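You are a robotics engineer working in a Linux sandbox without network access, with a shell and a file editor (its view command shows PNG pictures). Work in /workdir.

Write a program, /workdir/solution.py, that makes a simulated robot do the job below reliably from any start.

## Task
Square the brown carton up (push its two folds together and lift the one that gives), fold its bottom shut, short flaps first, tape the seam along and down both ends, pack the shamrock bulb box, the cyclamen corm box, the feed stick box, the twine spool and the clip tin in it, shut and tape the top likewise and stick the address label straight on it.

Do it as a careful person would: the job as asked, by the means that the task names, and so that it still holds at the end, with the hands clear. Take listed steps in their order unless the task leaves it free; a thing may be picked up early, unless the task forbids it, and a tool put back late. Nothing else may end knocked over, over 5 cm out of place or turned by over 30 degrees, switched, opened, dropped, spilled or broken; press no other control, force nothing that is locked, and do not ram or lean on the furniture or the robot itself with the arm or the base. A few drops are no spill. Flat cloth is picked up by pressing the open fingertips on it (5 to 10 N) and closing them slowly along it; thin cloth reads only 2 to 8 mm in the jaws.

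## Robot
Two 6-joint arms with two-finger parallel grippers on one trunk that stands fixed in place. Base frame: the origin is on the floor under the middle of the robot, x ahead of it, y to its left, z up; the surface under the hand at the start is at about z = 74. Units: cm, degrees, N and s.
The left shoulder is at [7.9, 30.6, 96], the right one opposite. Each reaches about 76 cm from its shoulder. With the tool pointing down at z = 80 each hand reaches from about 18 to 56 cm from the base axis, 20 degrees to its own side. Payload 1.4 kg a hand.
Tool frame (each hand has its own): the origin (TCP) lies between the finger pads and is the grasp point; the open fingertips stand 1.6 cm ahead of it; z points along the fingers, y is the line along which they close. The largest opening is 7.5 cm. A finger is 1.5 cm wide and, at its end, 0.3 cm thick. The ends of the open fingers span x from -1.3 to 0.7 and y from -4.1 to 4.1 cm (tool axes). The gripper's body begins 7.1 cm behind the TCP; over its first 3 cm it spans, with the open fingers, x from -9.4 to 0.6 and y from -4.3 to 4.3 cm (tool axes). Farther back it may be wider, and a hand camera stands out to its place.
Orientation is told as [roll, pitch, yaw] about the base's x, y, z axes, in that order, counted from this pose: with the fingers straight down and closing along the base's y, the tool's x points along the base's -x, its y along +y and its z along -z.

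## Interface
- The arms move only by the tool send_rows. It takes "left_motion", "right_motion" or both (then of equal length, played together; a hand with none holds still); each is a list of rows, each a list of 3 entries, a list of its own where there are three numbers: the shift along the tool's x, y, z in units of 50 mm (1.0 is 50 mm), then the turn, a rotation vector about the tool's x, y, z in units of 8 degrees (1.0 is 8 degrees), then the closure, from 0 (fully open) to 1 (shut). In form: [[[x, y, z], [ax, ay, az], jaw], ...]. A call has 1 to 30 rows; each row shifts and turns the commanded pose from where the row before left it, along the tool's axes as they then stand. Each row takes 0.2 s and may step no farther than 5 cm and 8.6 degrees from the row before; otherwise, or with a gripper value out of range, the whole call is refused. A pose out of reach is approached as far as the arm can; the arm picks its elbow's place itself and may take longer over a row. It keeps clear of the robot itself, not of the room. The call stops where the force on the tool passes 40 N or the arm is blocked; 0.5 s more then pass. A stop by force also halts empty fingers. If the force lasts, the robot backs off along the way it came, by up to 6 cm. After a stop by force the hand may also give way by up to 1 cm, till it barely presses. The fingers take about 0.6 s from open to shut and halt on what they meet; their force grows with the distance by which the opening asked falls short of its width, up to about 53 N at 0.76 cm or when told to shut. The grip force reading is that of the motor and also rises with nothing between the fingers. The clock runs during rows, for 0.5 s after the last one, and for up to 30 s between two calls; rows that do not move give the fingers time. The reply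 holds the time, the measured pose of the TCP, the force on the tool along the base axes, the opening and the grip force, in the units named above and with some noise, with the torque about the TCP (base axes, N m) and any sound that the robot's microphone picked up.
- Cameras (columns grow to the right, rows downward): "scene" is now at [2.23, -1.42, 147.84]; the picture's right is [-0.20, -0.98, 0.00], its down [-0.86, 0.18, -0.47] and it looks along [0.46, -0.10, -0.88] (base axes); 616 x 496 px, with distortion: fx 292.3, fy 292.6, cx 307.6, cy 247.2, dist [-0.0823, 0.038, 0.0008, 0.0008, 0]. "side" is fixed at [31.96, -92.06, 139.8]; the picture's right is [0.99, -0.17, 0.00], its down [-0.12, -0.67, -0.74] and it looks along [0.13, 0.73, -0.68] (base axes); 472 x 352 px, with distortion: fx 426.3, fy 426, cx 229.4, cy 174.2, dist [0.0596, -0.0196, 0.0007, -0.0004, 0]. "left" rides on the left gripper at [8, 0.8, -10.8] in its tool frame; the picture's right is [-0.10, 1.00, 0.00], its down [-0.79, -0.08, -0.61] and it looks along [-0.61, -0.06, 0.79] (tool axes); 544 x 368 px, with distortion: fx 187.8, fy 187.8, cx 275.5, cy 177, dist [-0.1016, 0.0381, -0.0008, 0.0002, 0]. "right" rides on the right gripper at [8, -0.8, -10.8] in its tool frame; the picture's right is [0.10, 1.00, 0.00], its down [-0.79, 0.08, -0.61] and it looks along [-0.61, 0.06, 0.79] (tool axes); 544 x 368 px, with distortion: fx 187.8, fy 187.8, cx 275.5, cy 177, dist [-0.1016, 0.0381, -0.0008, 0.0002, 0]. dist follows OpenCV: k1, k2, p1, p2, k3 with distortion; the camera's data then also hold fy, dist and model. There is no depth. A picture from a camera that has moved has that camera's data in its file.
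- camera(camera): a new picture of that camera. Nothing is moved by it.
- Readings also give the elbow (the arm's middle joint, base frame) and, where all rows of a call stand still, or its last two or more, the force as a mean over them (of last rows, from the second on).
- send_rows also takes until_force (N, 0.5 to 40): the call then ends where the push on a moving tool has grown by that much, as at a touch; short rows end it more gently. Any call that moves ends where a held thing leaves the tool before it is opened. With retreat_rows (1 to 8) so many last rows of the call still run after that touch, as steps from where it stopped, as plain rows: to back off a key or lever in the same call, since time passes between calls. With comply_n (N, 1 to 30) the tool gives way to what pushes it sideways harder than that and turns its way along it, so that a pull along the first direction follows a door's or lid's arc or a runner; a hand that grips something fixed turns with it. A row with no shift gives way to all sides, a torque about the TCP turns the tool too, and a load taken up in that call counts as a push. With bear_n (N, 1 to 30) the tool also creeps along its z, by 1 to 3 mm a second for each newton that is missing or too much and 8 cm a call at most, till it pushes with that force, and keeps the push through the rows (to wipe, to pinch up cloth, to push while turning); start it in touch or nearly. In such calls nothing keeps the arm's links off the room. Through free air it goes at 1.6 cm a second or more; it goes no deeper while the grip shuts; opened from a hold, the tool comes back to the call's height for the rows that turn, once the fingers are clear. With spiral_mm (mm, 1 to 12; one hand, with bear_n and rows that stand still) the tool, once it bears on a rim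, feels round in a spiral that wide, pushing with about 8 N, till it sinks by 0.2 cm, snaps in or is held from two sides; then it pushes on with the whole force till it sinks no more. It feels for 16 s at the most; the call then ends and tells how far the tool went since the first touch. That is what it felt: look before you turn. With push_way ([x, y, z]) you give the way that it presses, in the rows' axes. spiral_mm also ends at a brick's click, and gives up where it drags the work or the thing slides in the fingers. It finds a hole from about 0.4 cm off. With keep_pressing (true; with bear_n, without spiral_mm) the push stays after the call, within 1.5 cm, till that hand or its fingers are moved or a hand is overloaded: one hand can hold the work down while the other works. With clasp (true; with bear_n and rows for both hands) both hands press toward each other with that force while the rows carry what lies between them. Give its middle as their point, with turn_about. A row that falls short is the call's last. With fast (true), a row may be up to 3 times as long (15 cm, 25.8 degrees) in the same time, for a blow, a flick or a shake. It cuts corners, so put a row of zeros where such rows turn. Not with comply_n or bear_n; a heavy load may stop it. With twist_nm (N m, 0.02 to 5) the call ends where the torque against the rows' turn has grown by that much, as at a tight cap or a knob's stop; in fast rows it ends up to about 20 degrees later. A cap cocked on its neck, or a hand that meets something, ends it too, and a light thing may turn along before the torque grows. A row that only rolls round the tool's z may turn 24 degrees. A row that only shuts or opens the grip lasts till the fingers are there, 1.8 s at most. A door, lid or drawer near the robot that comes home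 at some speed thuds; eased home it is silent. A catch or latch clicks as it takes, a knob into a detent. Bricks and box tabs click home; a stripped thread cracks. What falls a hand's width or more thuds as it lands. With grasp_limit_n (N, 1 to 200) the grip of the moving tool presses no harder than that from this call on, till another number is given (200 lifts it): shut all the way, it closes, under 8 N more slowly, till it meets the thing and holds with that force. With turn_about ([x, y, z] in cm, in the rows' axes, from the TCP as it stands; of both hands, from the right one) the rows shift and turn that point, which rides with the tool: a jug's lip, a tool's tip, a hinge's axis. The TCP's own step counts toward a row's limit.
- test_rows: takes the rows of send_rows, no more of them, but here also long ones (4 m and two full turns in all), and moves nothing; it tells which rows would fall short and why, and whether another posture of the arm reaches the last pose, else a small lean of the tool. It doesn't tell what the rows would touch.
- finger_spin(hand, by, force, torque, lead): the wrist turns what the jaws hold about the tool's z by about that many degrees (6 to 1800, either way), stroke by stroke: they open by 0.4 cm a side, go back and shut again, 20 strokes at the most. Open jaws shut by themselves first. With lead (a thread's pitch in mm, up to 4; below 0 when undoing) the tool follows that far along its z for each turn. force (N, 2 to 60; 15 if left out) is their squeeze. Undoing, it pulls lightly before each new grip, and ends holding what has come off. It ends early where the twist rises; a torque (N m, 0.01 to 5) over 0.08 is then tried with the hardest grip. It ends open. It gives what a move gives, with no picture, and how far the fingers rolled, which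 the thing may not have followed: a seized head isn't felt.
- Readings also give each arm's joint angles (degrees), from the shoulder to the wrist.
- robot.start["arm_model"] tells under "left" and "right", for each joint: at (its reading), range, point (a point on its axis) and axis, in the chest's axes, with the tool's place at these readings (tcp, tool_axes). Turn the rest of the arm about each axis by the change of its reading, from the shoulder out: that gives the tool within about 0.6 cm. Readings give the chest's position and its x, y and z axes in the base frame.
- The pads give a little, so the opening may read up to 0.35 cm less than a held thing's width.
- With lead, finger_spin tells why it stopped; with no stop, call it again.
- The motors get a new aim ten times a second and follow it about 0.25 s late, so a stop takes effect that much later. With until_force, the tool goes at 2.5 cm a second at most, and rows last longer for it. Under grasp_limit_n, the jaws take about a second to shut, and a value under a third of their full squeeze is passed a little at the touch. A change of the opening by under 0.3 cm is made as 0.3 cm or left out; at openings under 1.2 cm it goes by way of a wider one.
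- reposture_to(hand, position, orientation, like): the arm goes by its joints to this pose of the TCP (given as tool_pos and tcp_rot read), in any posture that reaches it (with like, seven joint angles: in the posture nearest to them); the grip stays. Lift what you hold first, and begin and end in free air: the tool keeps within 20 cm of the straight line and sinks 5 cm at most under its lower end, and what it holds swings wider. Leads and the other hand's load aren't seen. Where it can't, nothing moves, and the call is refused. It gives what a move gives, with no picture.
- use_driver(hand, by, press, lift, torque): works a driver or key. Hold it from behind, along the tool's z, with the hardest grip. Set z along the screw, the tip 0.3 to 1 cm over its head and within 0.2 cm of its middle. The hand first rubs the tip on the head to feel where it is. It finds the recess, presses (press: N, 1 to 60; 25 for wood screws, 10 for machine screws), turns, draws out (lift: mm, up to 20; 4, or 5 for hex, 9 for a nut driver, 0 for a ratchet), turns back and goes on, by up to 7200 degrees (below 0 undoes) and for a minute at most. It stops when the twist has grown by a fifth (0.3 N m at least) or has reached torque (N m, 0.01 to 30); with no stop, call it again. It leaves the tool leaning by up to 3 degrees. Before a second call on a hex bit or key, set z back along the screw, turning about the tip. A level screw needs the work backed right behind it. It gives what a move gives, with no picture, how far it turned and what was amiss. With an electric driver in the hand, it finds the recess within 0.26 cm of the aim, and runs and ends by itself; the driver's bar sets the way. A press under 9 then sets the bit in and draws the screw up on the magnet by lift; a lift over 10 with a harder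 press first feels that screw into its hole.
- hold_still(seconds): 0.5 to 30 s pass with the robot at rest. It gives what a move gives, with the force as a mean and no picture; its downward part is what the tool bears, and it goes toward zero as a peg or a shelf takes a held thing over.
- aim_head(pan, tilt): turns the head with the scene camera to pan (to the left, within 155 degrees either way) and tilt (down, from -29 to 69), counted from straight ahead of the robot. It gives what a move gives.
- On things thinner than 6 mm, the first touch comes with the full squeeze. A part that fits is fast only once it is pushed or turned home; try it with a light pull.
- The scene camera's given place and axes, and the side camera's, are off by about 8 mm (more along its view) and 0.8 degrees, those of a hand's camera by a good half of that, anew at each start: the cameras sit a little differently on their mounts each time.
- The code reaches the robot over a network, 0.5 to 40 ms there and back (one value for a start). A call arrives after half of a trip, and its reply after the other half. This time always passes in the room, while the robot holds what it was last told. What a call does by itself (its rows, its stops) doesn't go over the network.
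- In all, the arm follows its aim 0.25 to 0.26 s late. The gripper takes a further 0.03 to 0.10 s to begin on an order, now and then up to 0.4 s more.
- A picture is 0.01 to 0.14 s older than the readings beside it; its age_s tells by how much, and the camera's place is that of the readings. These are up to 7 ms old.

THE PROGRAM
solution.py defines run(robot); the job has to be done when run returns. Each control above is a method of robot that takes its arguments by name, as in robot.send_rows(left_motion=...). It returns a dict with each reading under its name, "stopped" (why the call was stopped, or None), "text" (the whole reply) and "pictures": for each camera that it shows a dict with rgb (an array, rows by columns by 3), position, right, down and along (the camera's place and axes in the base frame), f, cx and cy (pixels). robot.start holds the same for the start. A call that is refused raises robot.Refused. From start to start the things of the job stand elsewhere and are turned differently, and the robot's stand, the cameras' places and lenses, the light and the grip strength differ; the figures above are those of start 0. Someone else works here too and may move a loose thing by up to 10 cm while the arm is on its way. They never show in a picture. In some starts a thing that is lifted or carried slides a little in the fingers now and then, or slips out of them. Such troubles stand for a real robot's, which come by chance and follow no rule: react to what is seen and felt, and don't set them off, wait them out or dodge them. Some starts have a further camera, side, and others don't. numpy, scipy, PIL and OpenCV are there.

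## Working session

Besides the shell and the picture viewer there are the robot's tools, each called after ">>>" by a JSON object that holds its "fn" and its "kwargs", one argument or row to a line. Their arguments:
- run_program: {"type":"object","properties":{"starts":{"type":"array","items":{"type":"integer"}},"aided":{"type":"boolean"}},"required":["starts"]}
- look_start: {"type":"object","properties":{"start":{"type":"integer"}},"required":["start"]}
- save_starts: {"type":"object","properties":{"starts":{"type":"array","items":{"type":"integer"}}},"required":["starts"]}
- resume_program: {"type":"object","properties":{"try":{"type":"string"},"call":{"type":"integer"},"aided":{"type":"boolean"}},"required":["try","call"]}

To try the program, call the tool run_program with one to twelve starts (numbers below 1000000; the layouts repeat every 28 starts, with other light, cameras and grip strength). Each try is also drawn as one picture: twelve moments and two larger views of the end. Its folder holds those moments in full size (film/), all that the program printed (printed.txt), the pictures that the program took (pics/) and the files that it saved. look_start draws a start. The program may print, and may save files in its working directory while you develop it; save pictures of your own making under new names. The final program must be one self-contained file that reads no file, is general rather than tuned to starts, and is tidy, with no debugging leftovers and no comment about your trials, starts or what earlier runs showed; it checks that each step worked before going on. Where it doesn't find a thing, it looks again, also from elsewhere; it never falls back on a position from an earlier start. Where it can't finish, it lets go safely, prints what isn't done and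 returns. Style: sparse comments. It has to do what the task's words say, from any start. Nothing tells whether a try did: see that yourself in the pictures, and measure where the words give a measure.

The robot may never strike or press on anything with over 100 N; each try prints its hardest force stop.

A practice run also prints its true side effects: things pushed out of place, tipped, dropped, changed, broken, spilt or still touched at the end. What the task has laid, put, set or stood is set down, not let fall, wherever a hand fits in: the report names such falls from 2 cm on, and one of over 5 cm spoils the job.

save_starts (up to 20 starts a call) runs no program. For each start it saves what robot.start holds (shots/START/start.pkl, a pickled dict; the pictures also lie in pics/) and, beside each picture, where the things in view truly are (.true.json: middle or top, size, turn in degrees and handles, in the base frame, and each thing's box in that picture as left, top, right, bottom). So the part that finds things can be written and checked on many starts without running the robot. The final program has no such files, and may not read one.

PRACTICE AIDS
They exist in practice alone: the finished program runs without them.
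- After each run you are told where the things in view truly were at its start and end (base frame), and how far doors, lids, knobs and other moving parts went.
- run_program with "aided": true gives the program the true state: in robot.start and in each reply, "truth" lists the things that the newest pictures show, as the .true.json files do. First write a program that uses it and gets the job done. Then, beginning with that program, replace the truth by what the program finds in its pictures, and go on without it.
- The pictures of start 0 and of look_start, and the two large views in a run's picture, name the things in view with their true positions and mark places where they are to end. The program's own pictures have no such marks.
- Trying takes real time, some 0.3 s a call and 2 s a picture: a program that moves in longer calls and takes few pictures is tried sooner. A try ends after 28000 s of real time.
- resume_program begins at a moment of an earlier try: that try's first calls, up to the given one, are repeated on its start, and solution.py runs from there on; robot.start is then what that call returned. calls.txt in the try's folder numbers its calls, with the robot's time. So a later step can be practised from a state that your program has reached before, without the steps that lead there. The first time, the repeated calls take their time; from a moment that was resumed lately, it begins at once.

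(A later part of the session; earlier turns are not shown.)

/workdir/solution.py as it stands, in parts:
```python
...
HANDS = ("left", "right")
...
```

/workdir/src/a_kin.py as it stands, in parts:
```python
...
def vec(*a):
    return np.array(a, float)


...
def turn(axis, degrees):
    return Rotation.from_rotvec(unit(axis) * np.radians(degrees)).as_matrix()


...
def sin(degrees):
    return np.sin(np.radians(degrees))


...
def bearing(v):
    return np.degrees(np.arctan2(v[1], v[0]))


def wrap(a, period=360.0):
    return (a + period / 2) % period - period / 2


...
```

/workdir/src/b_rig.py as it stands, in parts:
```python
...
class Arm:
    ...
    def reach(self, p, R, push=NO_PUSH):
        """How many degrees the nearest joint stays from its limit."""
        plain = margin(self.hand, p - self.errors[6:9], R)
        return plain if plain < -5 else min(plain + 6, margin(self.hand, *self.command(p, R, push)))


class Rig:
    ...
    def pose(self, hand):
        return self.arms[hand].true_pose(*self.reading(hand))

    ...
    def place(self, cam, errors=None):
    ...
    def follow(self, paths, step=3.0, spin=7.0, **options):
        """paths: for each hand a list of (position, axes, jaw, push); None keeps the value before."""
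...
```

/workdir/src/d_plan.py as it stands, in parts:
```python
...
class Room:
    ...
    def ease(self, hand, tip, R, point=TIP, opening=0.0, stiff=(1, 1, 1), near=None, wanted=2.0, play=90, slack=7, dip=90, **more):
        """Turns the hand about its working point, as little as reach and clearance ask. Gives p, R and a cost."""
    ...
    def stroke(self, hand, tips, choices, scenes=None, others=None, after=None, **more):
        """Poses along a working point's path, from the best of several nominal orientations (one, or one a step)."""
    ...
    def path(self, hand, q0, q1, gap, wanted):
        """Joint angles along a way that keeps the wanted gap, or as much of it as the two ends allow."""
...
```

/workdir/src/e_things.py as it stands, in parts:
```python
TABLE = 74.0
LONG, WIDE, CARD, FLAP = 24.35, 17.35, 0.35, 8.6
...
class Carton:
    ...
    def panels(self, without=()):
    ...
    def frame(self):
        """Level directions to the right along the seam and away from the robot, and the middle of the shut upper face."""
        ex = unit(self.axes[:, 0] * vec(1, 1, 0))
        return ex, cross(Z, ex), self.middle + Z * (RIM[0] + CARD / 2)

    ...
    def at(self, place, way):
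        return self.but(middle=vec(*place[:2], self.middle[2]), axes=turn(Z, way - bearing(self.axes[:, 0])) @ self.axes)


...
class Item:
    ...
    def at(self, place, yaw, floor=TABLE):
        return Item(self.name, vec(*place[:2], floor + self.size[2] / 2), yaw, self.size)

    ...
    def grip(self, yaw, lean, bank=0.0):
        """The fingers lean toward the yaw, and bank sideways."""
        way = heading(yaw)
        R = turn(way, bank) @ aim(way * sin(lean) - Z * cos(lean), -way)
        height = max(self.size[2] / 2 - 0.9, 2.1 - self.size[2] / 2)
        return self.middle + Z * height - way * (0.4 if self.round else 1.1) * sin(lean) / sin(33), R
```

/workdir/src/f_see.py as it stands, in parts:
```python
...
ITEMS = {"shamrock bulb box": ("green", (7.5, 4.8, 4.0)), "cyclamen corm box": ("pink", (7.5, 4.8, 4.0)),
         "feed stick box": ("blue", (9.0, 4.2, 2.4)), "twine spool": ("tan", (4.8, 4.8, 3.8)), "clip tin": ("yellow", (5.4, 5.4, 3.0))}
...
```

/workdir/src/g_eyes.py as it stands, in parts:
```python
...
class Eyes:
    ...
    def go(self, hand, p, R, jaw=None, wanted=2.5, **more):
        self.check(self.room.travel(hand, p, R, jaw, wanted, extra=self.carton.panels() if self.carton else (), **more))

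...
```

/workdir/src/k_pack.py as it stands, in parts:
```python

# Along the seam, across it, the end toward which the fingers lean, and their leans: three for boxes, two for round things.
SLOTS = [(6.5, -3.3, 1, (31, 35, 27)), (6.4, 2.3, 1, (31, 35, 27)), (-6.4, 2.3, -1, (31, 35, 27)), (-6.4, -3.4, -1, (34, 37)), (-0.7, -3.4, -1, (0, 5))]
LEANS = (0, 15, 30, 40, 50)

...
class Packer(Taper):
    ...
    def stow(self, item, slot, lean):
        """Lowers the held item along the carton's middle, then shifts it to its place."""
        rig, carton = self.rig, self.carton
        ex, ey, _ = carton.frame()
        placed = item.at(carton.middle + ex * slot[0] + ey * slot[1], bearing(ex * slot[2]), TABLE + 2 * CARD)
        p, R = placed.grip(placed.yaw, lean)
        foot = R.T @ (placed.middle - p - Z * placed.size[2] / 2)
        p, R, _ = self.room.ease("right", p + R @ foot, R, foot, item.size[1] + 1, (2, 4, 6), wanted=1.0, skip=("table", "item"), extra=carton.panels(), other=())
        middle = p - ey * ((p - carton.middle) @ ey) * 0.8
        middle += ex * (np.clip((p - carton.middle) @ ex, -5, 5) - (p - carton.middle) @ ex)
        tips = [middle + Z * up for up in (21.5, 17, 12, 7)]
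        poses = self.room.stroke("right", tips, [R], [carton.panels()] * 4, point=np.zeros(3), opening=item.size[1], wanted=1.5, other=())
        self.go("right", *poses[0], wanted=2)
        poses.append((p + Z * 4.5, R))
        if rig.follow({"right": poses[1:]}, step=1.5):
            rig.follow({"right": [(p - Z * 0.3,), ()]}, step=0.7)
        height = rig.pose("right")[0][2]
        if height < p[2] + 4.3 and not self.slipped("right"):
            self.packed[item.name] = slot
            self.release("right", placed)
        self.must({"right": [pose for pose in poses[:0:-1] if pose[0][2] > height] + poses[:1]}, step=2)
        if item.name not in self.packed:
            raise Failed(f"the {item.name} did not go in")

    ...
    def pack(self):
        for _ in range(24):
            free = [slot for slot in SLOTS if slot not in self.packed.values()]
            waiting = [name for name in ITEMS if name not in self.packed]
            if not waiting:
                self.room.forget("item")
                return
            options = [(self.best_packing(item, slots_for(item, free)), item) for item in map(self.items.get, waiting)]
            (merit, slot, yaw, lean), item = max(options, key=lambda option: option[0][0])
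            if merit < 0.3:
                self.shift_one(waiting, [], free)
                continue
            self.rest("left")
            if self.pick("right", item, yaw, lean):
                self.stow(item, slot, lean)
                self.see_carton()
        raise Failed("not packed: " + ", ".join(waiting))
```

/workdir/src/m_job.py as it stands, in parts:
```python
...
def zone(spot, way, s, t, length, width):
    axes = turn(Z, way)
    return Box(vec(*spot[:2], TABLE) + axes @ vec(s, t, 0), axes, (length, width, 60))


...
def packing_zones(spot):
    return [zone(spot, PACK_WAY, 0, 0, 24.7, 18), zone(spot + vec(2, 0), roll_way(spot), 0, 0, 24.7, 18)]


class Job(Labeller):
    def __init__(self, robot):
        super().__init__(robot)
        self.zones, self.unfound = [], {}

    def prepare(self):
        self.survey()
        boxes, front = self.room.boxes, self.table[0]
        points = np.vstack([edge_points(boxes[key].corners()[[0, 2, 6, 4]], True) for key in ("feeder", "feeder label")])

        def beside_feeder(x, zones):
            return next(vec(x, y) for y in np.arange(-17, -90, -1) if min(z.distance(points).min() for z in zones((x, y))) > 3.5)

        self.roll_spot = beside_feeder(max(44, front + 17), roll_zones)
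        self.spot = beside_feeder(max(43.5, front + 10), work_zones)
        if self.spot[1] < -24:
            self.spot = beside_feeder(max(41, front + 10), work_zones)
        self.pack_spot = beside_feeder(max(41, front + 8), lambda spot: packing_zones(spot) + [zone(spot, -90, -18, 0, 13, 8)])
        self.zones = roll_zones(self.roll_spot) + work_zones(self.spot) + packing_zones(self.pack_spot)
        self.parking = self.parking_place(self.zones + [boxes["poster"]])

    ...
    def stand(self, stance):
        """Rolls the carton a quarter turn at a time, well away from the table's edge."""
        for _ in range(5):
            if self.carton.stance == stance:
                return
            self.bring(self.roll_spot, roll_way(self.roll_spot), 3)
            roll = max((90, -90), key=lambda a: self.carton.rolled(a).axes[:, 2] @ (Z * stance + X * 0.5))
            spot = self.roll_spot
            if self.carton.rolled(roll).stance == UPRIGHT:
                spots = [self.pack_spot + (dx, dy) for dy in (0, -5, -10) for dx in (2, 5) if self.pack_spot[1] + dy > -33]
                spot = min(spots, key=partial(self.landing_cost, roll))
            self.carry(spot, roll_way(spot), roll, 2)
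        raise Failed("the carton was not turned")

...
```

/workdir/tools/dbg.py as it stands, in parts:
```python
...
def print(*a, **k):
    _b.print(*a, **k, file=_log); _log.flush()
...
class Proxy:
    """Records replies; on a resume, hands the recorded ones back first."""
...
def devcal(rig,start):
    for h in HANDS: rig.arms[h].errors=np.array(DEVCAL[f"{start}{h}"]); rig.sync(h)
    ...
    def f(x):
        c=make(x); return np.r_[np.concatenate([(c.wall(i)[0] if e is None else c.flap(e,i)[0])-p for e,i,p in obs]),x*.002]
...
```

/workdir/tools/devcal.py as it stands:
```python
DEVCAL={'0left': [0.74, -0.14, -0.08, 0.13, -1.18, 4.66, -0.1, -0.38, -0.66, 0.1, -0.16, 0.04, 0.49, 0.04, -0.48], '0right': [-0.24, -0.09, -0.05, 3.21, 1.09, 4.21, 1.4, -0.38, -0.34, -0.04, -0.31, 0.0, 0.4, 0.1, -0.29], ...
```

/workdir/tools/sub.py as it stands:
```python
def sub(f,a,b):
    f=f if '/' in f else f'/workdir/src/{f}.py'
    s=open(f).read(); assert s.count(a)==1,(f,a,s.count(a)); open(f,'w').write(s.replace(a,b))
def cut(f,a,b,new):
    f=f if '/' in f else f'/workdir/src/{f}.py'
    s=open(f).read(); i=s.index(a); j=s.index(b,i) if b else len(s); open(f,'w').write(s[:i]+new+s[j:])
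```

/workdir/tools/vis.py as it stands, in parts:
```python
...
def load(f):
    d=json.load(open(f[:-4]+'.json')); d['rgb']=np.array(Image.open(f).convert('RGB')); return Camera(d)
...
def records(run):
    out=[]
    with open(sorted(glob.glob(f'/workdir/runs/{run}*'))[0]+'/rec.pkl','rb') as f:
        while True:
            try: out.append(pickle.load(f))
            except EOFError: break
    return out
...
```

```bash
cd /workdir && python3 - <<'E'
import sys; sys.path.insert(0,'tools')
from sub import *
sub('m_job','''        self.pack_spot = beside_feeder(max(41, front + 8), lambda spot: packing_zones(spot) + [zone(spot, -90, -18, 0, 13, 8)])
''','''        self.pack_spot = beside_feeder(max(41, front + 8), lambda spot: packing_zones(spot) + left_hand_zones(spot))
''')
sub('m_job','''class Job(Labeller):''','''def left_hand_zones(spot):
    """Room at the left end wall, while that does not put the carton out of the left arm's reach."""
    return [zone(spot, -90, -18, 0, 13, 8)] if spot[1] > -28 else []


class Job(Labeller):''')
sub('m_job','''spots = [self.pack_spot + (dx, dy) for dy in (0, -5, -10) for dx in (2, 5) if self.pack_spot[1] + dy > -33]''',
'''spots = [self.pack_spot + (dx, dy) for dy in (0, -5, -10) for dx in (2, 5) if not dy or self.pack_spot[1] + dy > -33]''')
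sub('k_pack','''# Along the seam, across it, the end toward which the fingers lean, and their leans: three for boxes, two for round things.
SLOTS = [(6.5, -3.3, 1, (31, 35, 27)), (6.4, 2.3, 1, (31, 35, 27)), (-6.4, 2.3, -1, (31, 35, 27)), (-6.4, -3.4, -1, (34, 37)), (-0.7, -3.4, -1, (0, 5))]
''','''# Along the seam, across it, the end toward which the fingers lean, their leans and their bank: three for boxes, two for round things.
SLOTS = [(6.4, 4.4, 1, (31, 35, 27), 18), (-6.4, 4.4, -1, (31, 35, 27), 18), (6.5, -2.6, 1, (31, 35, 27), -4),
         (-6.4, -2.3, -1, (34, 37), -4), (-0.7, -2.6, -1, (0, 5), -4)]
''')
cut('k_pack','''        """Lowers the held item along the carton's middle''','''        height = rig.pose("right")[0][2]''','''        """Lowers the held item along the carton's middle, then aslant to its place."""
        rig, carton = self.rig, self.carton
        ex, ey, _ = carton.frame()
        placed = item.at(carton.middle + ex * slot[0] + ey * slot[1], bearing(ex * slot[2]), TABLE + 2 * CARD)
        p, R = placed.grip(placed.yaw, lean)
        foot = R.T @ (placed.middle - p - Z * placed.size[2] / 2)
        ground = p + R @ foot + Z * abs(sin(slot[4])) * item.size[1] / 2
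        p, R, _ = self.room.ease("right", ground, turn(ex, slot[4]) @ R, foot, item.size[1] + 1, (2, 4, 6), wanted=1.0,
                                 skip=("table", "item"), extra=carton.panels(), other=())
        inward = -ey * ((p - carton.middle) @ ey) * 0.85
        tips = [p + inward * min(up / 12, 1) + Z * up for up in (21.5, 17, 12, 7)]
        poses = self.room.stroke("right", tips, [R], [carton.panels()] * 4, point=np.zeros(3), opening=item.size[1], wanted=1.5, other=())
        self.go("right", *poses[0], wanted=2)
        poses.append((p + inward * 0.2 + Z * 3.5, R))
        if rig.follow({"right": poses[1:]}, step=1.5):
            rig.follow({"right": [(p - Z * 0.3,), ()]}, step=0.7)
''')
sub('k_pack','''            (merit, slot, yaw, lean), item = max(options, key=lambda option: option[0][0])
''','''            (merit, slot, yaw, lean), item = max(options, key=lambda option: option[0][0] + 3 * (option[0][0] >= 0.3 and not option[1].round))
''')
E
cat exp/job.py; for s in 24 23 2 20 19; do echo $s $(cd runs/111_start$s; python3 -c "
import pickle,glob
print(sorted((pickle.load(open(f,'rb'))['step'],int(f[5:-4])) for f in glob.glob('state*.pkl')))"); done
```

```text
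import sys as _sys
_KINDS={c.__name__:c for c in (Box,Carton,Item,Arm)}
def _plain(o):
    if type(o).__name__ in _KINDS: return {'__kind':type(o).__name__,**{k:_plain(v) for k,v in vars(o).items()}}
    if isinstance(o,dict): return {k:_plain(v) for k,v in o.items()}
    if type(o) in (list,tuple): return type(o)(_plain(v) for v in o)
    return o
def _live(o):
    if isinstance(o,dict) and '__kind' in o:
        x=object.__new__(_KINDS[o['__kind']]); x.__dict__.update({k:_live(v) for k,v in o.items() if k!='__kind'}); return x
    if isinstance(o,dict): return {k:_live(v) for k,v in o.items()}
    if type(o) in (list,tuple): return type(o)(_live(v) for v in o)
    return o
def save_job(job,step):
    d=dict(v=2,step=step,job={k:v for k,v in vars(job).items() if k not in('rig','room')},rig={k:v for k,v in vars(job.rig).items() if k not in('robot','last')},room={k:v for k,v in vars(job.room).items() if k!='rig'})
    _pk.dump(_plain(d),open(f'state{Proxy.me.n}.pkl','wb'))
def load_job(job):
    import os,shutil,glob
    px=Proxy.me
    have=[int(os.path.basename(f)[5:-4]) for f in glob.glob(px.source+'/state*.pkl')]
    for k in have:
        if k<px.upto: shutil.copy(f'{px.source}/state{k}.pkl','.')
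    have=[k for k in have if k<=px.upto]
    if not have: return 0
    n=max(have); d=_live(_pk.load(open(f'{px.source}/state{n}.pkl','rb')))
    for rec in px.old[1:n+1]:
        _pk.dump(rec,px.out)
        if rec[0]!='camera': job.rig.last=px.unpack(rec[2])
    px.n=n; px.newest=px.unpack(px.old[n][2])
    if n==px.upto: print("======== live from",n)
    vars(job).update({k:v for k,v in d["job"].items() if k!="cam"}); vars(job.rig).update(d['rig']); vars(job.room).update(d['room'])
    return d['step'] if 'v' in d else [0,1,2,3,3,4,5,6,7,7,8,9,10][d['step']]
def _where():
    f=_sys._getframe(2); names=[]
    while f and len(names)<3:
        n=f.f_code.co_name
        if n not in('follow','must','move','travel','<dictcomp>','<listcomp>','<genexpr>','run','roll','_w') and not n.startswith('_'): names.append(n)
        f=f.f_back
    return '<'.join(names[:2])
def _spy(cls,name,after):
    old=getattr(cls,name)
    def _w(self,*a,**k):
        r=old(self,*a,**k); after(self,r,*a,**k); return r
    setattr(cls,name,_w)
def _played(rig,r,tracks,options):
    t=f"#{Proxy.me.n} {rig.last['clock']:.0f}s {_where()}"
    for h in tracks:
        p,R=rig.pose(h)
        t+=f" | {h[0]} p{p.round(1)} e{(p-tracks[h][-1][0]).round(1)} a{np.linalg.norm(rotvec(R@tracks[h][-1][1].T)):.0f} F{rig.force(h).round(0)} o{rig.opening(h)}"
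    print(t)
_spy(Rig,'play',_played)
_track=track; _fits=[]
def track(*a):
    r=_track(*a); _fits.append(f'{r[1]:.2f}/{r[2]:.2f}'); return r
def _carton(job,r,*a,**k):
    print(f"#{Proxy.me.n} SEE {_where()} carton {r.middle.round(1)} way {bearing(r.axes[:,0]):.1f} shear {r.shear:.0f} fits {' '.join(_fits)}"); _fits.clear()
    if any('carton' in t['name'] for t in Proxy.me.newest.get('truth',[])): true_carton(r)
_spy(Eyes,'see_carton',_carton)
def _tt(name):
    t=T(name); return '' if not t else f" TRUE {t.get('centre',t.get('top'))} y{t.get('yaw')} t{t.get('tilt')}"
def _item(job,r,name,cam,*a):
    i=job.items.get(name); print(f"#{Proxy.me.n} SEE {name} by {cam.name}: "+(f"{i.middle.round(1)} y{i.yaw:.0f}" if r else 'NOT FOUND')+_tt(name))
_spy(Eyes,'see_item',_item)
_spy(Eyes,'see_gun',lambda job,r,cam,*a: print(f"#{Proxy.me.n} SEE gun by {cam.name}: {job.gun.round(1) if r else 'NOT FOUND'}"+_tt('red tape gun')))
_spy(Eyes,'see_feeder',lambda job,r,cam,*a: print(f"#{Proxy.me.n} SEE feeder by {cam.name}: {job.feeder.round(1) if r else 'NOT FOUND'}"+_tt('address label')))
_fl=find_label
def find_label(cam,pinch,way,*a):
    r=_fl(cam,pinch,way,*a); print(f"#{Proxy.me.n} SEE label expected {pinch.round(1)} {way:.1f}: "+(f"{r[0].round(1)} {r[1]:.1f}" if r else 'NOT FOUND')+_tt('address label')); return r
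_fr=find_roller
def find_roller(cam,middle,axes):
    r=_fr(cam,middle,axes); j=_JOB[0]; ex,ey,top=j.carton.frame(); F=np.column_stack([ex,ey,Z]); t=T('red tape gun')
    print(f"#{Proxy.me.n} SEE roller model {((middle+axes@ROLLER-top)@F).round(1)} seen {None if r is None else ((r-top)@F).round(1)} middle {((middle-top)@F).round(1)}"+(f" TRUE {((vec(*t['centre'])-top)@F).round(1)}" if t else '')); return r
_JOB=[]
_get=Proxy.__getattr__
def _loud(self,name):
    call=_get(self,name)
    def _c(**k):
        r=call(**k)
        if name!='camera':
            e=extra(r)
            if e or r.get('stopped'): print(f"     >> #{self.n}",r.get('stopped') or '',e[:300])
        return r
    return _c
Proxy.__getattr__=_loud
UPTO=99
def run(robot):
    job=Job(robot); _JOB.append(job); first=load_job(job) if robot.source else 0; job.tacked|=job.taped
    for i,(name,step) in enumerate(job.steps()):
        if i<first: continue
        if not job.loads: save_job(job,i)
        if i>=UPTO: break
        print(f"=== STEP {i} {name} at call {Proxy.me.n} clock {job.rig.last['clock']:.0f} cpu {_time.process_time():.0f}")
        if not job.attempt(name,step): print('=== GAVE UP',name); return
    print(f"=== DONE at call {Proxy.me.n} clock {job.rig.last['clock']:.0f}")
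24 [(0, 0), (1, 46), (2, 90), (3, 127), (4, 145), (5, 221), (6, 270), (7, 357), (8, 389), (9, 464), (10, 478)]
23 [(0, 0), (1, 47), (2, 110), (3, 148), (4, 166), (5, 244), (6, 294), (7, 393), (8, 410), (9, 484), (10, 497)]
2 [(0, 0), (1, 47), (2, 131), (3, 168), (4, 186), (5, 263), (6, 322), (7, 423)]
20 [(0, 0), (1, 46), (2, 114), (3, 163), (4, 181), (5, 258)]
19 [(0, 0), (1, 47), (2, 99), (3, 137), (4, 155), (5, 231), (6, 281), (7, 386), (8, 403), (9, 477), (10, 490)]
```

```bash
cd /workdir && cat > tools/mkm.sh <<'E'
#!/bin/bash
# usage: mkm.sh UPTO run:call ...  -> solution.py that resumes whichever of these matches robot.start
cd /workdir
U=$1; shift
cat src/*.py tools/devcal.py tools/dbg.py exp/job.py > solution.py
L=$(for a in "$@"; do echo -n "('/workdir/runs/${a%:*}',${a#*:}),"; done)
cat >> solution.py <<X

UPTO=$U
_run = run
def run(robot):
    def miss(c):
        with open(c[0]+'/rec.pkl','rb') as f:
            for _ in range(c[1]+1):
                r=_pk.load(f)
                if r[0]!='camera': last=r[2]
        return abs(last['clock']-robot.start.get('clock',last['clock']))*.01+sum(np.abs(np.array(last[h+'_tool_pos'])-robot.start[h+'_tool_pos']).sum() for h in HANDS)
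    try: _run(Proxy(robot, *min([$L],key=miss)))
    except Exception: print(_tb.format_exc())
X
python3 -m py_compile solution.py
E
chmod +x tools/mkm.sh; python3 - <<'E'
exec(open('/workdir/tools/vis.py').read())
r=records('111_start24'); print(r[270][0],[k for k in r[270][2]])
E
tools/mkm.sh 7 111_start24:270 111_start23:294 111_start2:322 111_start20:258 111_start19:281
```

```text
camera ['stopped', 'text', 'taken', 'truth', 'pictures']
```

```bash
cd /workdir && python3 - <<'E'
import sys; sys.path.insert(0,'tools')
from sub import *
cut('/workdir/tools/mkm.sh','''                r=_pk.load(f)''','''    try: _run''','''                r=_pk.load(f)
        r,s=r[2],robot.start
        if r['pictures']:
            k=list(r['pictures'])[0]
            return np.abs(cv2.imdecode(r['pictures'][k]['rgb'],1)/1.-s['pictures'][k]['rgb']).mean() if k in s.get('pictures',{}) else 1e3
        return sum(np.abs(np.array(r[h+'_tool_pos'])-s.get(h+'_tool_pos',0)).sum() for h in HANDS)*5
''')
E
tools/mkm.sh 7 111_start24:270 111_start23:294 111_start2:322 111_start20:258 111_start19:281
```

```text
(no output)
```

>>> {"fn": "resume_program", "kwargs": {
  "try": "111_start24",
  "call": 270,
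  "aided": true
}}

```text
start 24: the program ran to its end; ended at 928 s after 114 calls; force stops 0; side effects: none; picture: runs/112_start24/film.png
truly, at the start (base frame, cm): brown carton middle [40.5, -20.9, 74.2], turned -92.0 degrees; shamrock bulb box middle [26.9, 2.4, 76.0], turned 89.0 degrees; brown carton inside top [36.0, -20.8, 82.8], turned -92.0 degrees; cyclamen corm box middle [40.1, 0.9, 76.0], turned -140.0 degrees; feed stick box middle [40.1, 26.4, 75.2], turned -155.0 degrees; twine spool middle [37.2, 11.4, 75.9], turned -105.0 degrees; clip tin middle [25.1, 18.6, 75.5], turned 91.0 degrees; address label middle [52.7, 3.1, 81.5], turned -112.0 degrees; brown carton left bottom flap middle [31.6, -17.1, 74.9], turned to 0.0 degrees (shut 90.0, open 0.0); brown carton left wall middle [40.6, -17.4, 74.9], turned to 2.0 degrees (shut 90.0, open 0.0); brown carton front bottom flap middle [31.1, -20.6, 74.2], turned to 0.0 degrees (shut 90.0, open 0.0); brown carton left top flap middle [49.6, -17.7, 74.9], turned to 0.0 degrees (shut 90.0, open 0.0); brown carton front top flap middle [49.9, -21.2, 74.2], turned to 0.0 degrees (shut 90.0, open 0.0); brown carton back bottom flap middle [30.6, -37.6, 75.2], turned to 0.0 degrees (shut 90.0, open 0.0); spider plantlet middle [39.9, 63.3, 79.8], turned 90.0 degrees; brown carton back wall middle [40.0, -37.9, 75.2], turned to 178.0 degrees (shut 90.0, open 0.0)
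truly, at the end (base frame, cm): brown carton middle [49.8, -25.7, 79.2], turned -84.0 degrees; shamrock bulb box middle [45.6, -32.1, 76.7], turned -82.0 degrees; brown carton inside top [41.2, -26.7, 74.8], turned -84.0 degrees; cyclamen corm box middle [44.7, -19.1, 76.7], turned 97.0 degrees; feed stick box middle [39.0, -33.3, 75.9], turned -83.0 degrees; twine spool middle [37.8, -20.4, 76.6], turned 23.0 degrees; clip tin middle [38.2, -26.1, 75.9], turned 106.0 degrees; address label middle [52.7, 3.1, 81.5], turned -112.0 degrees; brown carton right top flap middle [42.5, -38.8, 88.2], turned to -0.0 degrees (shut 90.0, open 0.0); brown carton back top flap middle [32.6, -27.7, 88.6], turned to 1.1 degrees (shut 90.0, open 0.0); brown carton front top flap middle [49.7, -25.7, 88.6], turned to 0.9 degrees (shut 90.0, open 0.0); brown carton left top flap middle [39.8, -14.7, 88.2], turned to 1.5 degrees (shut 90.0, open 0.0); brown carton right wall middle [42.5, -38.8, 79.2], turned to 89.5 degrees (shut 90.0, open 0.0); brown carton back wall middle [32.5, -27.7, 79.2], turned to 90.5 degrees (shut 90.0, open 0.0); brown carton right bottom flap middle [42.0, -34.6, 74.6], turned to 89.8 degrees (shut 90.0, open 0.0); brown carton back bottom flap middle [36.8, -27.3, 74.2], turned to 90.1 degrees (shut 90.0, open 0.0)
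truly, parts that move: brown carton left bottom flap turns from 90 (shut) to 0 (open) degrees: 0 at the start, 0 to 127.8 on the way, 89.8 at the end; brown carton left wall turns from 90 (shut) to 0 (open) degrees: 2 at the start, 2 to 109.8 on the way, 89.5 at the end; brown carton front bottom flap turns from 90 (shut) to 0 (open) degrees: 0 at the start, -0.3 to 90.3 on the way, 90.1 at the end; brown carton left top flap turns from 90 (shut) to 0 (open) degrees: 0 at the start, 0 to 1.5 on the way, 1.5 at the end; brown carton front top flap turns from 90 (shut) to 0 (open) degrees: 0 at the start, 0 to 1 on the way, 0.9 at the end; brown carton back bottom flap turns from 90 (shut) to 0 (open) degrees: 0 at the start, 0 to 90.3 on the way, 90.1 at the end; brown carton back wall turns from 90 (shut) to 0 (open) degrees: 178 at the start, 45 to 178 on the way, 90.5 at the end; brown carton right bottom flap turns from 90 (shut) to 0 (open) degrees: -0 at the start, -0 to 127 on the way, 89.8 at the end
```

>>> {"fn": "resume_program", "kwargs": {
  "try": "111_start23",
  "call": 294,
  "aided": true
}}

```text
start 23: the program ran to its end; ended at 976 s after 97 calls; force stops 0; side effects: none; picture: runs/113_start23/film.png
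truly, at the start (base frame, cm): brown carton middle [39.5, -8.0, 74.2], turned -71.0 degrees; shamrock bulb box middle [34.4, 37.1, 76.0], turned 129.0 degrees; brown carton inside top [35.3, -9.5, 82.8], turned -71.0 degrees; cyclamen corm box middle [31.7, 14.5, 76.0], turned 91.0 degrees; feed stick box middle [39.5, 18.7, 75.2], turned 87.0 degrees; twine spool middle [44.5, 32.8, 75.9], turned -45.0 degrees; clip tin middle [56.2, 25.7, 75.5], turned -61.0 degrees; address label middle [56.1, 13.2, 81.5], turned -105.0 degrees; brown carton left bottom flap middle [29.8, -7.6, 74.9], turned to 0.0 degrees (shut 90.0, open 0.0); brown carton front bottom flap middle [30.6, -11.1, 74.2], turned to 0.0 degrees (shut 90.0, open 0.0); brown carton left wall middle [38.3, -4.7, 74.9], turned to 2.0 degrees (shut 90.0, open 0.0); brown carton left top flap middle [46.8, -1.8, 74.9], turned to 0.0 degrees (shut 90.0, open 0.0); brown carton back bottom flap middle [36.1, -27.1, 75.2], turned to 0.0 degrees (shut 90.0, open 0.0); brown carton front top flap middle [48.4, -5.0, 74.2], turned to 0.0 degrees (shut 90.0, open 0.0); brown carton back wall middle [45.0, -24.1, 75.2], turned to 178.0 degrees (shut 90.0, open 0.0); brown carton back top flap middle [53.9, -21.0, 75.2], turned to 0.0 degrees (shut 90.0, open 0.0)
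truly, at the end (base frame, cm): brown carton middle [50.8, -15.6, 79.2], turned -80.0 degrees; shamrock bulb box middle [40.8, -23.3, 76.9], turned -80.0 degrees; brown carton inside top [42.2, -17.2, 75.0], turned -80.0 degrees; cyclamen corm box middle [47.0, -21.4, 76.8], turned -79.0 degrees; feed stick box middle [44.9, -10.4, 76.0], turned -79.0 degrees; twine spool middle [39.6, -17.0, 76.3], turned 36.0 degrees; clip tin middle [38.9, -11.5, 76.4], turned -78.0 degrees; address label middle [56.1, 13.2, 81.5], turned -105.0 degrees; brown carton left top flap middle [40.3, -5.0, 88.4], turned to -0.0 degrees (shut 90.0, open 0.0); brown carton back top flap middle [33.9, -18.3, 89.0], turned to 0.4 degrees (shut 90.0, open 0.0); brown carton front top flap middle [50.9, -15.6, 88.6], turned to 1.2 degrees (shut 90.0, open 0.0); brown carton left wall middle [40.1, -5.0, 79.4], turned to 91.0 degrees (shut 90.0, open 0.0); brown carton right top flap middle [44.5, -29.0, 88.4], turned to -0.0 degrees (shut 90.0, open 0.0); brown carton back wall middle [33.6, -18.4, 79.6], turned to 89.0 degrees (shut 90.0, open 0.0); brown carton left bottom flap middle [40.7, -9.3, 74.7], turned to 89.7 degrees (shut 90.0, open 0.0); brown carton back bottom flap middle [37.8, -17.6, 74.4], turned to 88.8 degrees (shut 90.0, open 0.0)
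truly, parts that move: brown carton left bottom flap turns from 90 (shut) to 0 (open) degrees: 0 at the start, 0 to 130.5 on the way, 89.7 at the end; brown carton front bottom flap turns from 90 (shut) to 0 (open) degrees: 0 at the start, -0.9 to 90.3 on the way, 90 at the end; brown carton left wall turns from 90 (shut) to 0 (open) degrees: 2 at the start, 2 to 135 on the way, 91 at the end; brown carton left top flap turns from 90 (shut) to 0 (open) degrees: 0 at the start, 0 to 0 on the way, -0 at the end; brown carton back bottom flap turns from 90 (shut) to 0 (open) degrees: 0 at the start, 0 to 90.3 on the way, 88.8 at the end; brown carton front top flap turns from 90 (shut) to 0 (open) degrees: 0 at the start, 0 to 3.2 on the way, 1.2 at the end; brown carton back wall turns from 90 (shut) to 0 (open) degrees: 178 at the start, 45 to 178 on the way, 89 at the end; brown carton back top flap turns from 90 (shut) to 0 (open) degrees: 0 at the start, -2.3 to 1.5 on the way, 0.4 at the end
```

>>> {"fn": "resume_program", "kwargs": {
  "try": "111_start2",
  "call": 322,
  "aided": true
}}

```text
start 2: the program ran to its end; ended at 1018 s after 98 calls; force stops 0; side effects: clip tin was let fall 2 cm into its place; picture: runs/114_start2/film.png
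truly, at the start (base frame, cm): shamrock bulb box middle [59.7, 20.5, 76.0], turned 99.0 degrees; brown carton inside top [47.6, -21.7, 82.8], turned -97.0 degrees; cyclamen corm box middle [48.9, 2.1, 76.0], turned -167.0 degrees; feed stick box middle [55.7, 10.1, 75.2], turned -175.0 degrees; twine spool middle [55.4, -5.6, 75.9], turned -93.0 degrees; clip tin middle [71.7, 20.4, 75.5], turned -76.0 degrees; address label middle [67.8, -2.4, 81.5], turned -113.0 degrees; brown carton left bottom flap middle [43.5, -17.7, 74.9], turned to 0.0 degrees (shut 90.0, open 0.0); brown carton front bottom flap middle [42.7, -21.2, 74.2], turned to 0.0 degrees (shut 90.0, open 0.0); brown carton left wall middle [52.5, -18.8, 74.9], turned to 2.0 degrees (shut 90.0, open 0.0); brown carton back bottom flap middle [40.8, -38.0, 75.2], turned to 0.0 degrees (shut 90.0, open 0.0); brown carton right bottom flap middle [40.8, -41.6, 74.5], turned to -0.0 degrees (shut 90.0, open 0.0); brown carton left top flap middle [61.4, -19.8, 74.9], turned to 0.0 degrees (shut 90.0, open 0.0); brown carton back wall middle [50.1, -39.1, 75.2], turned to 178.0 degrees (shut 90.0, open 0.0); brown carton front top flap middle [61.4, -23.3, 74.2], turned to 0.0 degrees (shut 90.0, open 0.0); spider plantlet middle [54.9, 58.3, 79.8], turned 90.0 degrees
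truly, at the end (base frame, cm): brown carton middle [51.5, -14.8, 79.2], turned -79.0 degrees; shamrock bulb box middle [41.6, -22.8, 76.8], turned 101.0 degrees; brown carton inside top [42.9, -16.4, 74.9], turned -79.0 degrees; cyclamen corm box middle [48.1, -21.2, 76.8], turned 102.0 degrees; feed stick box middle [47.5, -9.5, 75.9], turned -78.0 degrees; twine spool middle [40.2, -10.5, 76.7], turned -56.0 degrees; clip tin middle [41.7, -15.7, 75.9], turned -129.0 degrees; address label middle [67.8, -2.4, 81.5], turned -113.0 degrees; brown carton back top flap middle [34.5, -17.7, 88.8], turned to 0.1 degrees (shut 90.0, open 0.0); brown carton front top flap middle [51.7, -14.7, 88.6], turned to -1.4 degrees (shut 90.0, open 0.0); brown carton left top flap middle [40.7, -4.2, 88.3], turned to -0.0 degrees (shut 90.0, open 0.0); brown carton right top flap middle [45.3, -28.2, 88.3], turned to -0.0 degrees (shut 90.0, open 0.0); brown carton back wall middle [34.4, -17.7, 79.4], turned to 88.8 degrees (shut 90.0, open 0.0); brown carton left wall middle [40.6, -4.3, 79.3], turned to 91.2 degrees (shut 90.0, open 0.0); brown carton right wall middle [45.2, -28.2, 79.3], turned to 91.2 degrees (shut 90.0, open 0.0); brown carton back bottom flap middle [38.6, -16.9, 74.3], turned to 89.4 degrees (shut 90.0, open 0.0)
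truly, parts that move: brown carton left bottom flap turns from 90 (shut) to 0 (open) degrees: 0 at the start, 0 to 130.5 on the way, 89.7 at the end; brown carton front bottom flap turns from 90 (shut) to 0 (open) degrees: 0 at the start, -0.7 to 90.3 on the way, 90 at the end; brown carton left wall turns from 90 (shut) to 0 (open) degrees: 2 at the start, 2 to 135 on the way, 91.2 at the end; brown carton back bottom flap turns from 90 (shut) to 0 (open) degrees: 0 at the start, 0 to 90.3 on the way, 89.4 at the end; brown carton right bottom flap turns from 90 (shut) to 0 (open) degrees: -0 at the start, -0 to 129.2 on the way, 89.7 at the end; brown carton left top flap turns from 90 (shut) to 0 (open) degrees: 0 at the start, 0 to 0 on the way, -0 at the end; brown carton back wall turns from 90 (shut) to 0 (open) degrees: 178 at the start, 45 to 178 on the way, 88.8 at the end; brown carton front top flap turns from 90 (shut) to 0 (open) degrees: 0 at the start, -1.4 to 1.2 on the way, -1.4 at the end
```

>>> {"fn": "resume_program", "kwargs": {
  "try": "111_start20",
  "call": 258,
  "aided": true
}}

```text
start 20: the program ran to its end; ended at 999 s after 136 calls; force stops 0; side effects: none; picture: runs/115_start20/film.png
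truly, at the start (base frame, cm): brown carton middle [43.8, -32.2, 74.2], turned -67.0 degrees; shamrock bulb box middle [29.1, -13.1, 76.0], turned 96.0 degrees; brown carton inside top [39.7, -33.9, 82.8], turned -67.0 degrees; cyclamen corm box middle [38.2, -8.5, 76.0], turned 27.0 degrees; feed stick box middle [48.0, 12.9, 75.2], turned 5.0 degrees; twine spool middle [40.4, 5.5, 75.9], turned -137.0 degrees; clip tin middle [69.2, 1.3, 75.5], turned 109.0 degrees; address label middle [54.7, -6.9, 81.5], turned -94.0 degrees; brown carton left bottom flap middle [34.1, -32.5, 74.9], turned to 0.0 degrees (shut 90.0, open 0.0); brown carton left wall middle [42.4, -29.0, 74.9], turned to 2.0 degrees (shut 90.0, open 0.0); brown carton front bottom flap middle [35.1, -35.9, 74.2], turned to 0.0 degrees (shut 90.0, open 0.0); spider plantlet middle [44.9, 53.3, 79.8], turned 90.0 degrees; brown carton left top flap middle [50.7, -25.5, 74.9], turned to 0.0 degrees (shut 90.0, open 0.0); brown carton front top flap middle [52.4, -28.5, 74.2], turned to 0.0 degrees (shut 90.0, open 0.0); spider plantlet middle [51.9, 53.3, 79.8], turned 90.0 degrees; brown carton back bottom flap middle [41.8, -51.5, 75.2], turned to 0.0 degrees (shut 90.0, open 0.0)
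truly, at the end (base frame, cm): brown carton middle [51.4, -35.5, 79.2], turned -82.0 degrees; shamrock bulb box middle [47.4, -41.8, 76.7], turned -84.0 degrees; brown carton inside top [42.8, -36.7, 74.8], turned -82.0 degrees; cyclamen corm box middle [46.0, -29.7, 76.7], turned -82.0 degrees; feed stick box middle [40.6, -42.9, 75.9], turned -84.0 degrees; twine spool middle [38.6, -30.5, 76.6], turned -44.0 degrees; clip tin middle [40.1, -36.2, 77.1], turned 164.0 degrees; address label middle [54.7, -6.9, 81.5], turned -94.0 degrees; brown carton back top flap middle [34.2, -37.9, 88.6], turned to 0.9 degrees (shut 90.0, open 0.0); brown carton front top flap middle [51.3, -35.5, 88.6], turned to 1.1 degrees (shut 90.0, open 0.0); brown carton left top flap middle [41.0, -24.6, 88.2], turned to 0.0 degrees (shut 90.0, open 0.0); brown carton right top flap middle [44.5, -48.8, 88.2], turned to -0.0 degrees (shut 90.0, open 0.0); brown carton back wall middle [34.2, -37.9, 79.2], turned to 89.7 degrees (shut 90.0, open 0.0); brown carton left wall middle [41.0, -24.6, 79.2], turned to 90.3 degrees (shut 90.0, open 0.0); brown carton right wall middle [44.5, -48.8, 79.2], turned to 90.3 degrees (shut 90.0, open 0.0); brown carton back bottom flap middle [38.4, -37.3, 74.2], turned to 90.1 degrees (shut 90.0, open 0.0)
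truly, parts that move: brown carton left bottom flap turns from 90 (shut) to 0 (open) degrees: 0 at the start, 0 to 130.3 on the way, 89.8 at the end; brown carton left wall turns from 90 (shut) to 0 (open) degrees: 2 at the start, 2 to 134.1 on the way, 90.3 at the end; brown carton front bottom flap turns from 90 (shut) to 0 (open) degrees: 0 at the start, -0.7 to 90.3 on the way, 90.1 at the end; brown carton left top flap turns from 90 (shut) to 0 (open) degrees: 0 at the start, 0 to 0 on the way, 0 at the end; brown carton front top flap turns from 90 (shut) to 0 (open) degrees: 0 at the start, 0 to 2.2 on the way, 1.1 at the end; brown carton back bottom flap turns from 90 (shut) to 0 (open) degrees: 0 at the start, -0.9 to 90.3 on the way, 90.1 at the end; brown carton back wall turns from 90 (shut) to 0 (open) degrees: 178 at the start, 45.9 to 178 on the way, 89.7 at the end; brown carton back top flap turns from 90 (shut) to 0 (open) degrees: 0 at the start, -1.1 to 1.1 on the way, 0.9 at the end
```

```bash
cd /workdir && cat > tools/packed.py <<'E'
exec(open('/workdir/tools/vis.py').read())
# items in the carton's frame at every change, from step 6 on
for run in sys.argv[1:]:
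    d=glob.glob('/workdir/runs/'+run+'*')[0]
    st={pickle.load(open(f,'rb'))['step']:int(f.split('state')[-1][:-4]) for f in glob.glob(d+'/state*.pkl')}
    last={}; C=None; out=[]
    with open(d+'/rec.pkl','rb') as f:
        for i in range(st.get(7,9999)+1):
            try: r=pickle.load(f)
            except EOFError: break
            if i>=st.get(6,9999) and 'truth' in r[2]:
                T={t['name']:t for t in r[2]['truth']}
                C=T.get('brown carton inside',C)
                for n,t in T.items():
                    if n in ITEMS and C and t['centre'][2]<78.5:
                        v=(np.r_[(vec(*t['centre'])-C['top'])@turn(Z,-90+wrap(C['yaw']+90,180))].round(1),t.get('tilt',0))
                        if abs(v[0][0])>12 or abs(v[0][1])>8.5: continue
                        o=last.get(n)
                        if o is None or np.abs(o[0]-v[0]).max()>0.7 or abs(o[1]-v[1])>8:
                            out.append(f"#{i} {n[:4]} {v[0][0]},{v[0][1]}/{v[1]}"); last[n]=v
    print(d.split('/')[-1],' '.join(out))
E
python3 tools/packed.py 112 113 114 115; grep -h "Trouble\|>> \|GAVE" runs/11[2-5]*/log.txt | cut -c1-200
```

```text
112_start24 #281 sham 5.9,3.6/18 #282 sham 5.9,4.0/0 #294 cycl -7.1,3.9/11 #296 cycl -7.2,4.3/0 #323 twin -6.6,-2.6/4 #347 clip -0.9,-2.8/5 #381 feed 6.3,-2.9/3
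113_start23 #304 cycl 4.8,3.5/18 #305 cycl 5.0,3.9/7 #316 feed -6.2,3.5/17 #317 feed -6.2,3.7/1 #340 sham 5.8,-2.3/4 #364 twin -0.6,-2.5/5 #388 clip -6.2,-2.3/4
114_start2 #333 cycl 5.6,3.4/20 #334 cycl 5.6,3.8/1 #344 twin -6.4,-0.8/3 #345 twin -6.5,-1.0/1 #367 feed -5.7,4.8/18 #368 feed -5.8,5.3/1 #392 sham 6.0,-2.4/5 #417 clip -0.9,-0.0/1 #418 clip -1.0,0.2/1 #419 clip -0.9,-1.0/0
115_start20 #317 sham 5.5,3.0/18 #318 sham 5.5,3.3/0 #329 cycl -6.2,2.8/22 #330 cycl -6.3,3.0/0 #341 feed 5.4,-2.8/2 #352 twin -6.8,-2.9/6 #391 cycl -6.3,3.7/0 #391 clip -0.9,-2.6/41
     >> #304 stopped in row 5 (right hand): the held thing left the tool; the commanded pose is now the measured one stopped in row 5 (right hand): the held thing left the tool; the commanded pose is 
Trouble in packing: the twine spool has slipped from the right hand.
     >> #357 stopped in row 20 (left hand): the held thing left the tool; the commanded pose is now the measured one stopped in row 20 (left hand): the held thing left the tool; the commanded pose is 
Trouble in packing: the feed stick box has slipped from the left hand.
     >> #417  the right forearm leant on something, up to 6 N
     >> #418  the right forearm leant on something, up to 6 N
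     >> #419  the right forearm leant on something, up to 6 N
     >> #291  the left wrist leant on something, up to 17 N
     >> #292  the left wrist leant on something, up to 22 N
     >> #293  the left wrist leant on something, up to 7 N
```

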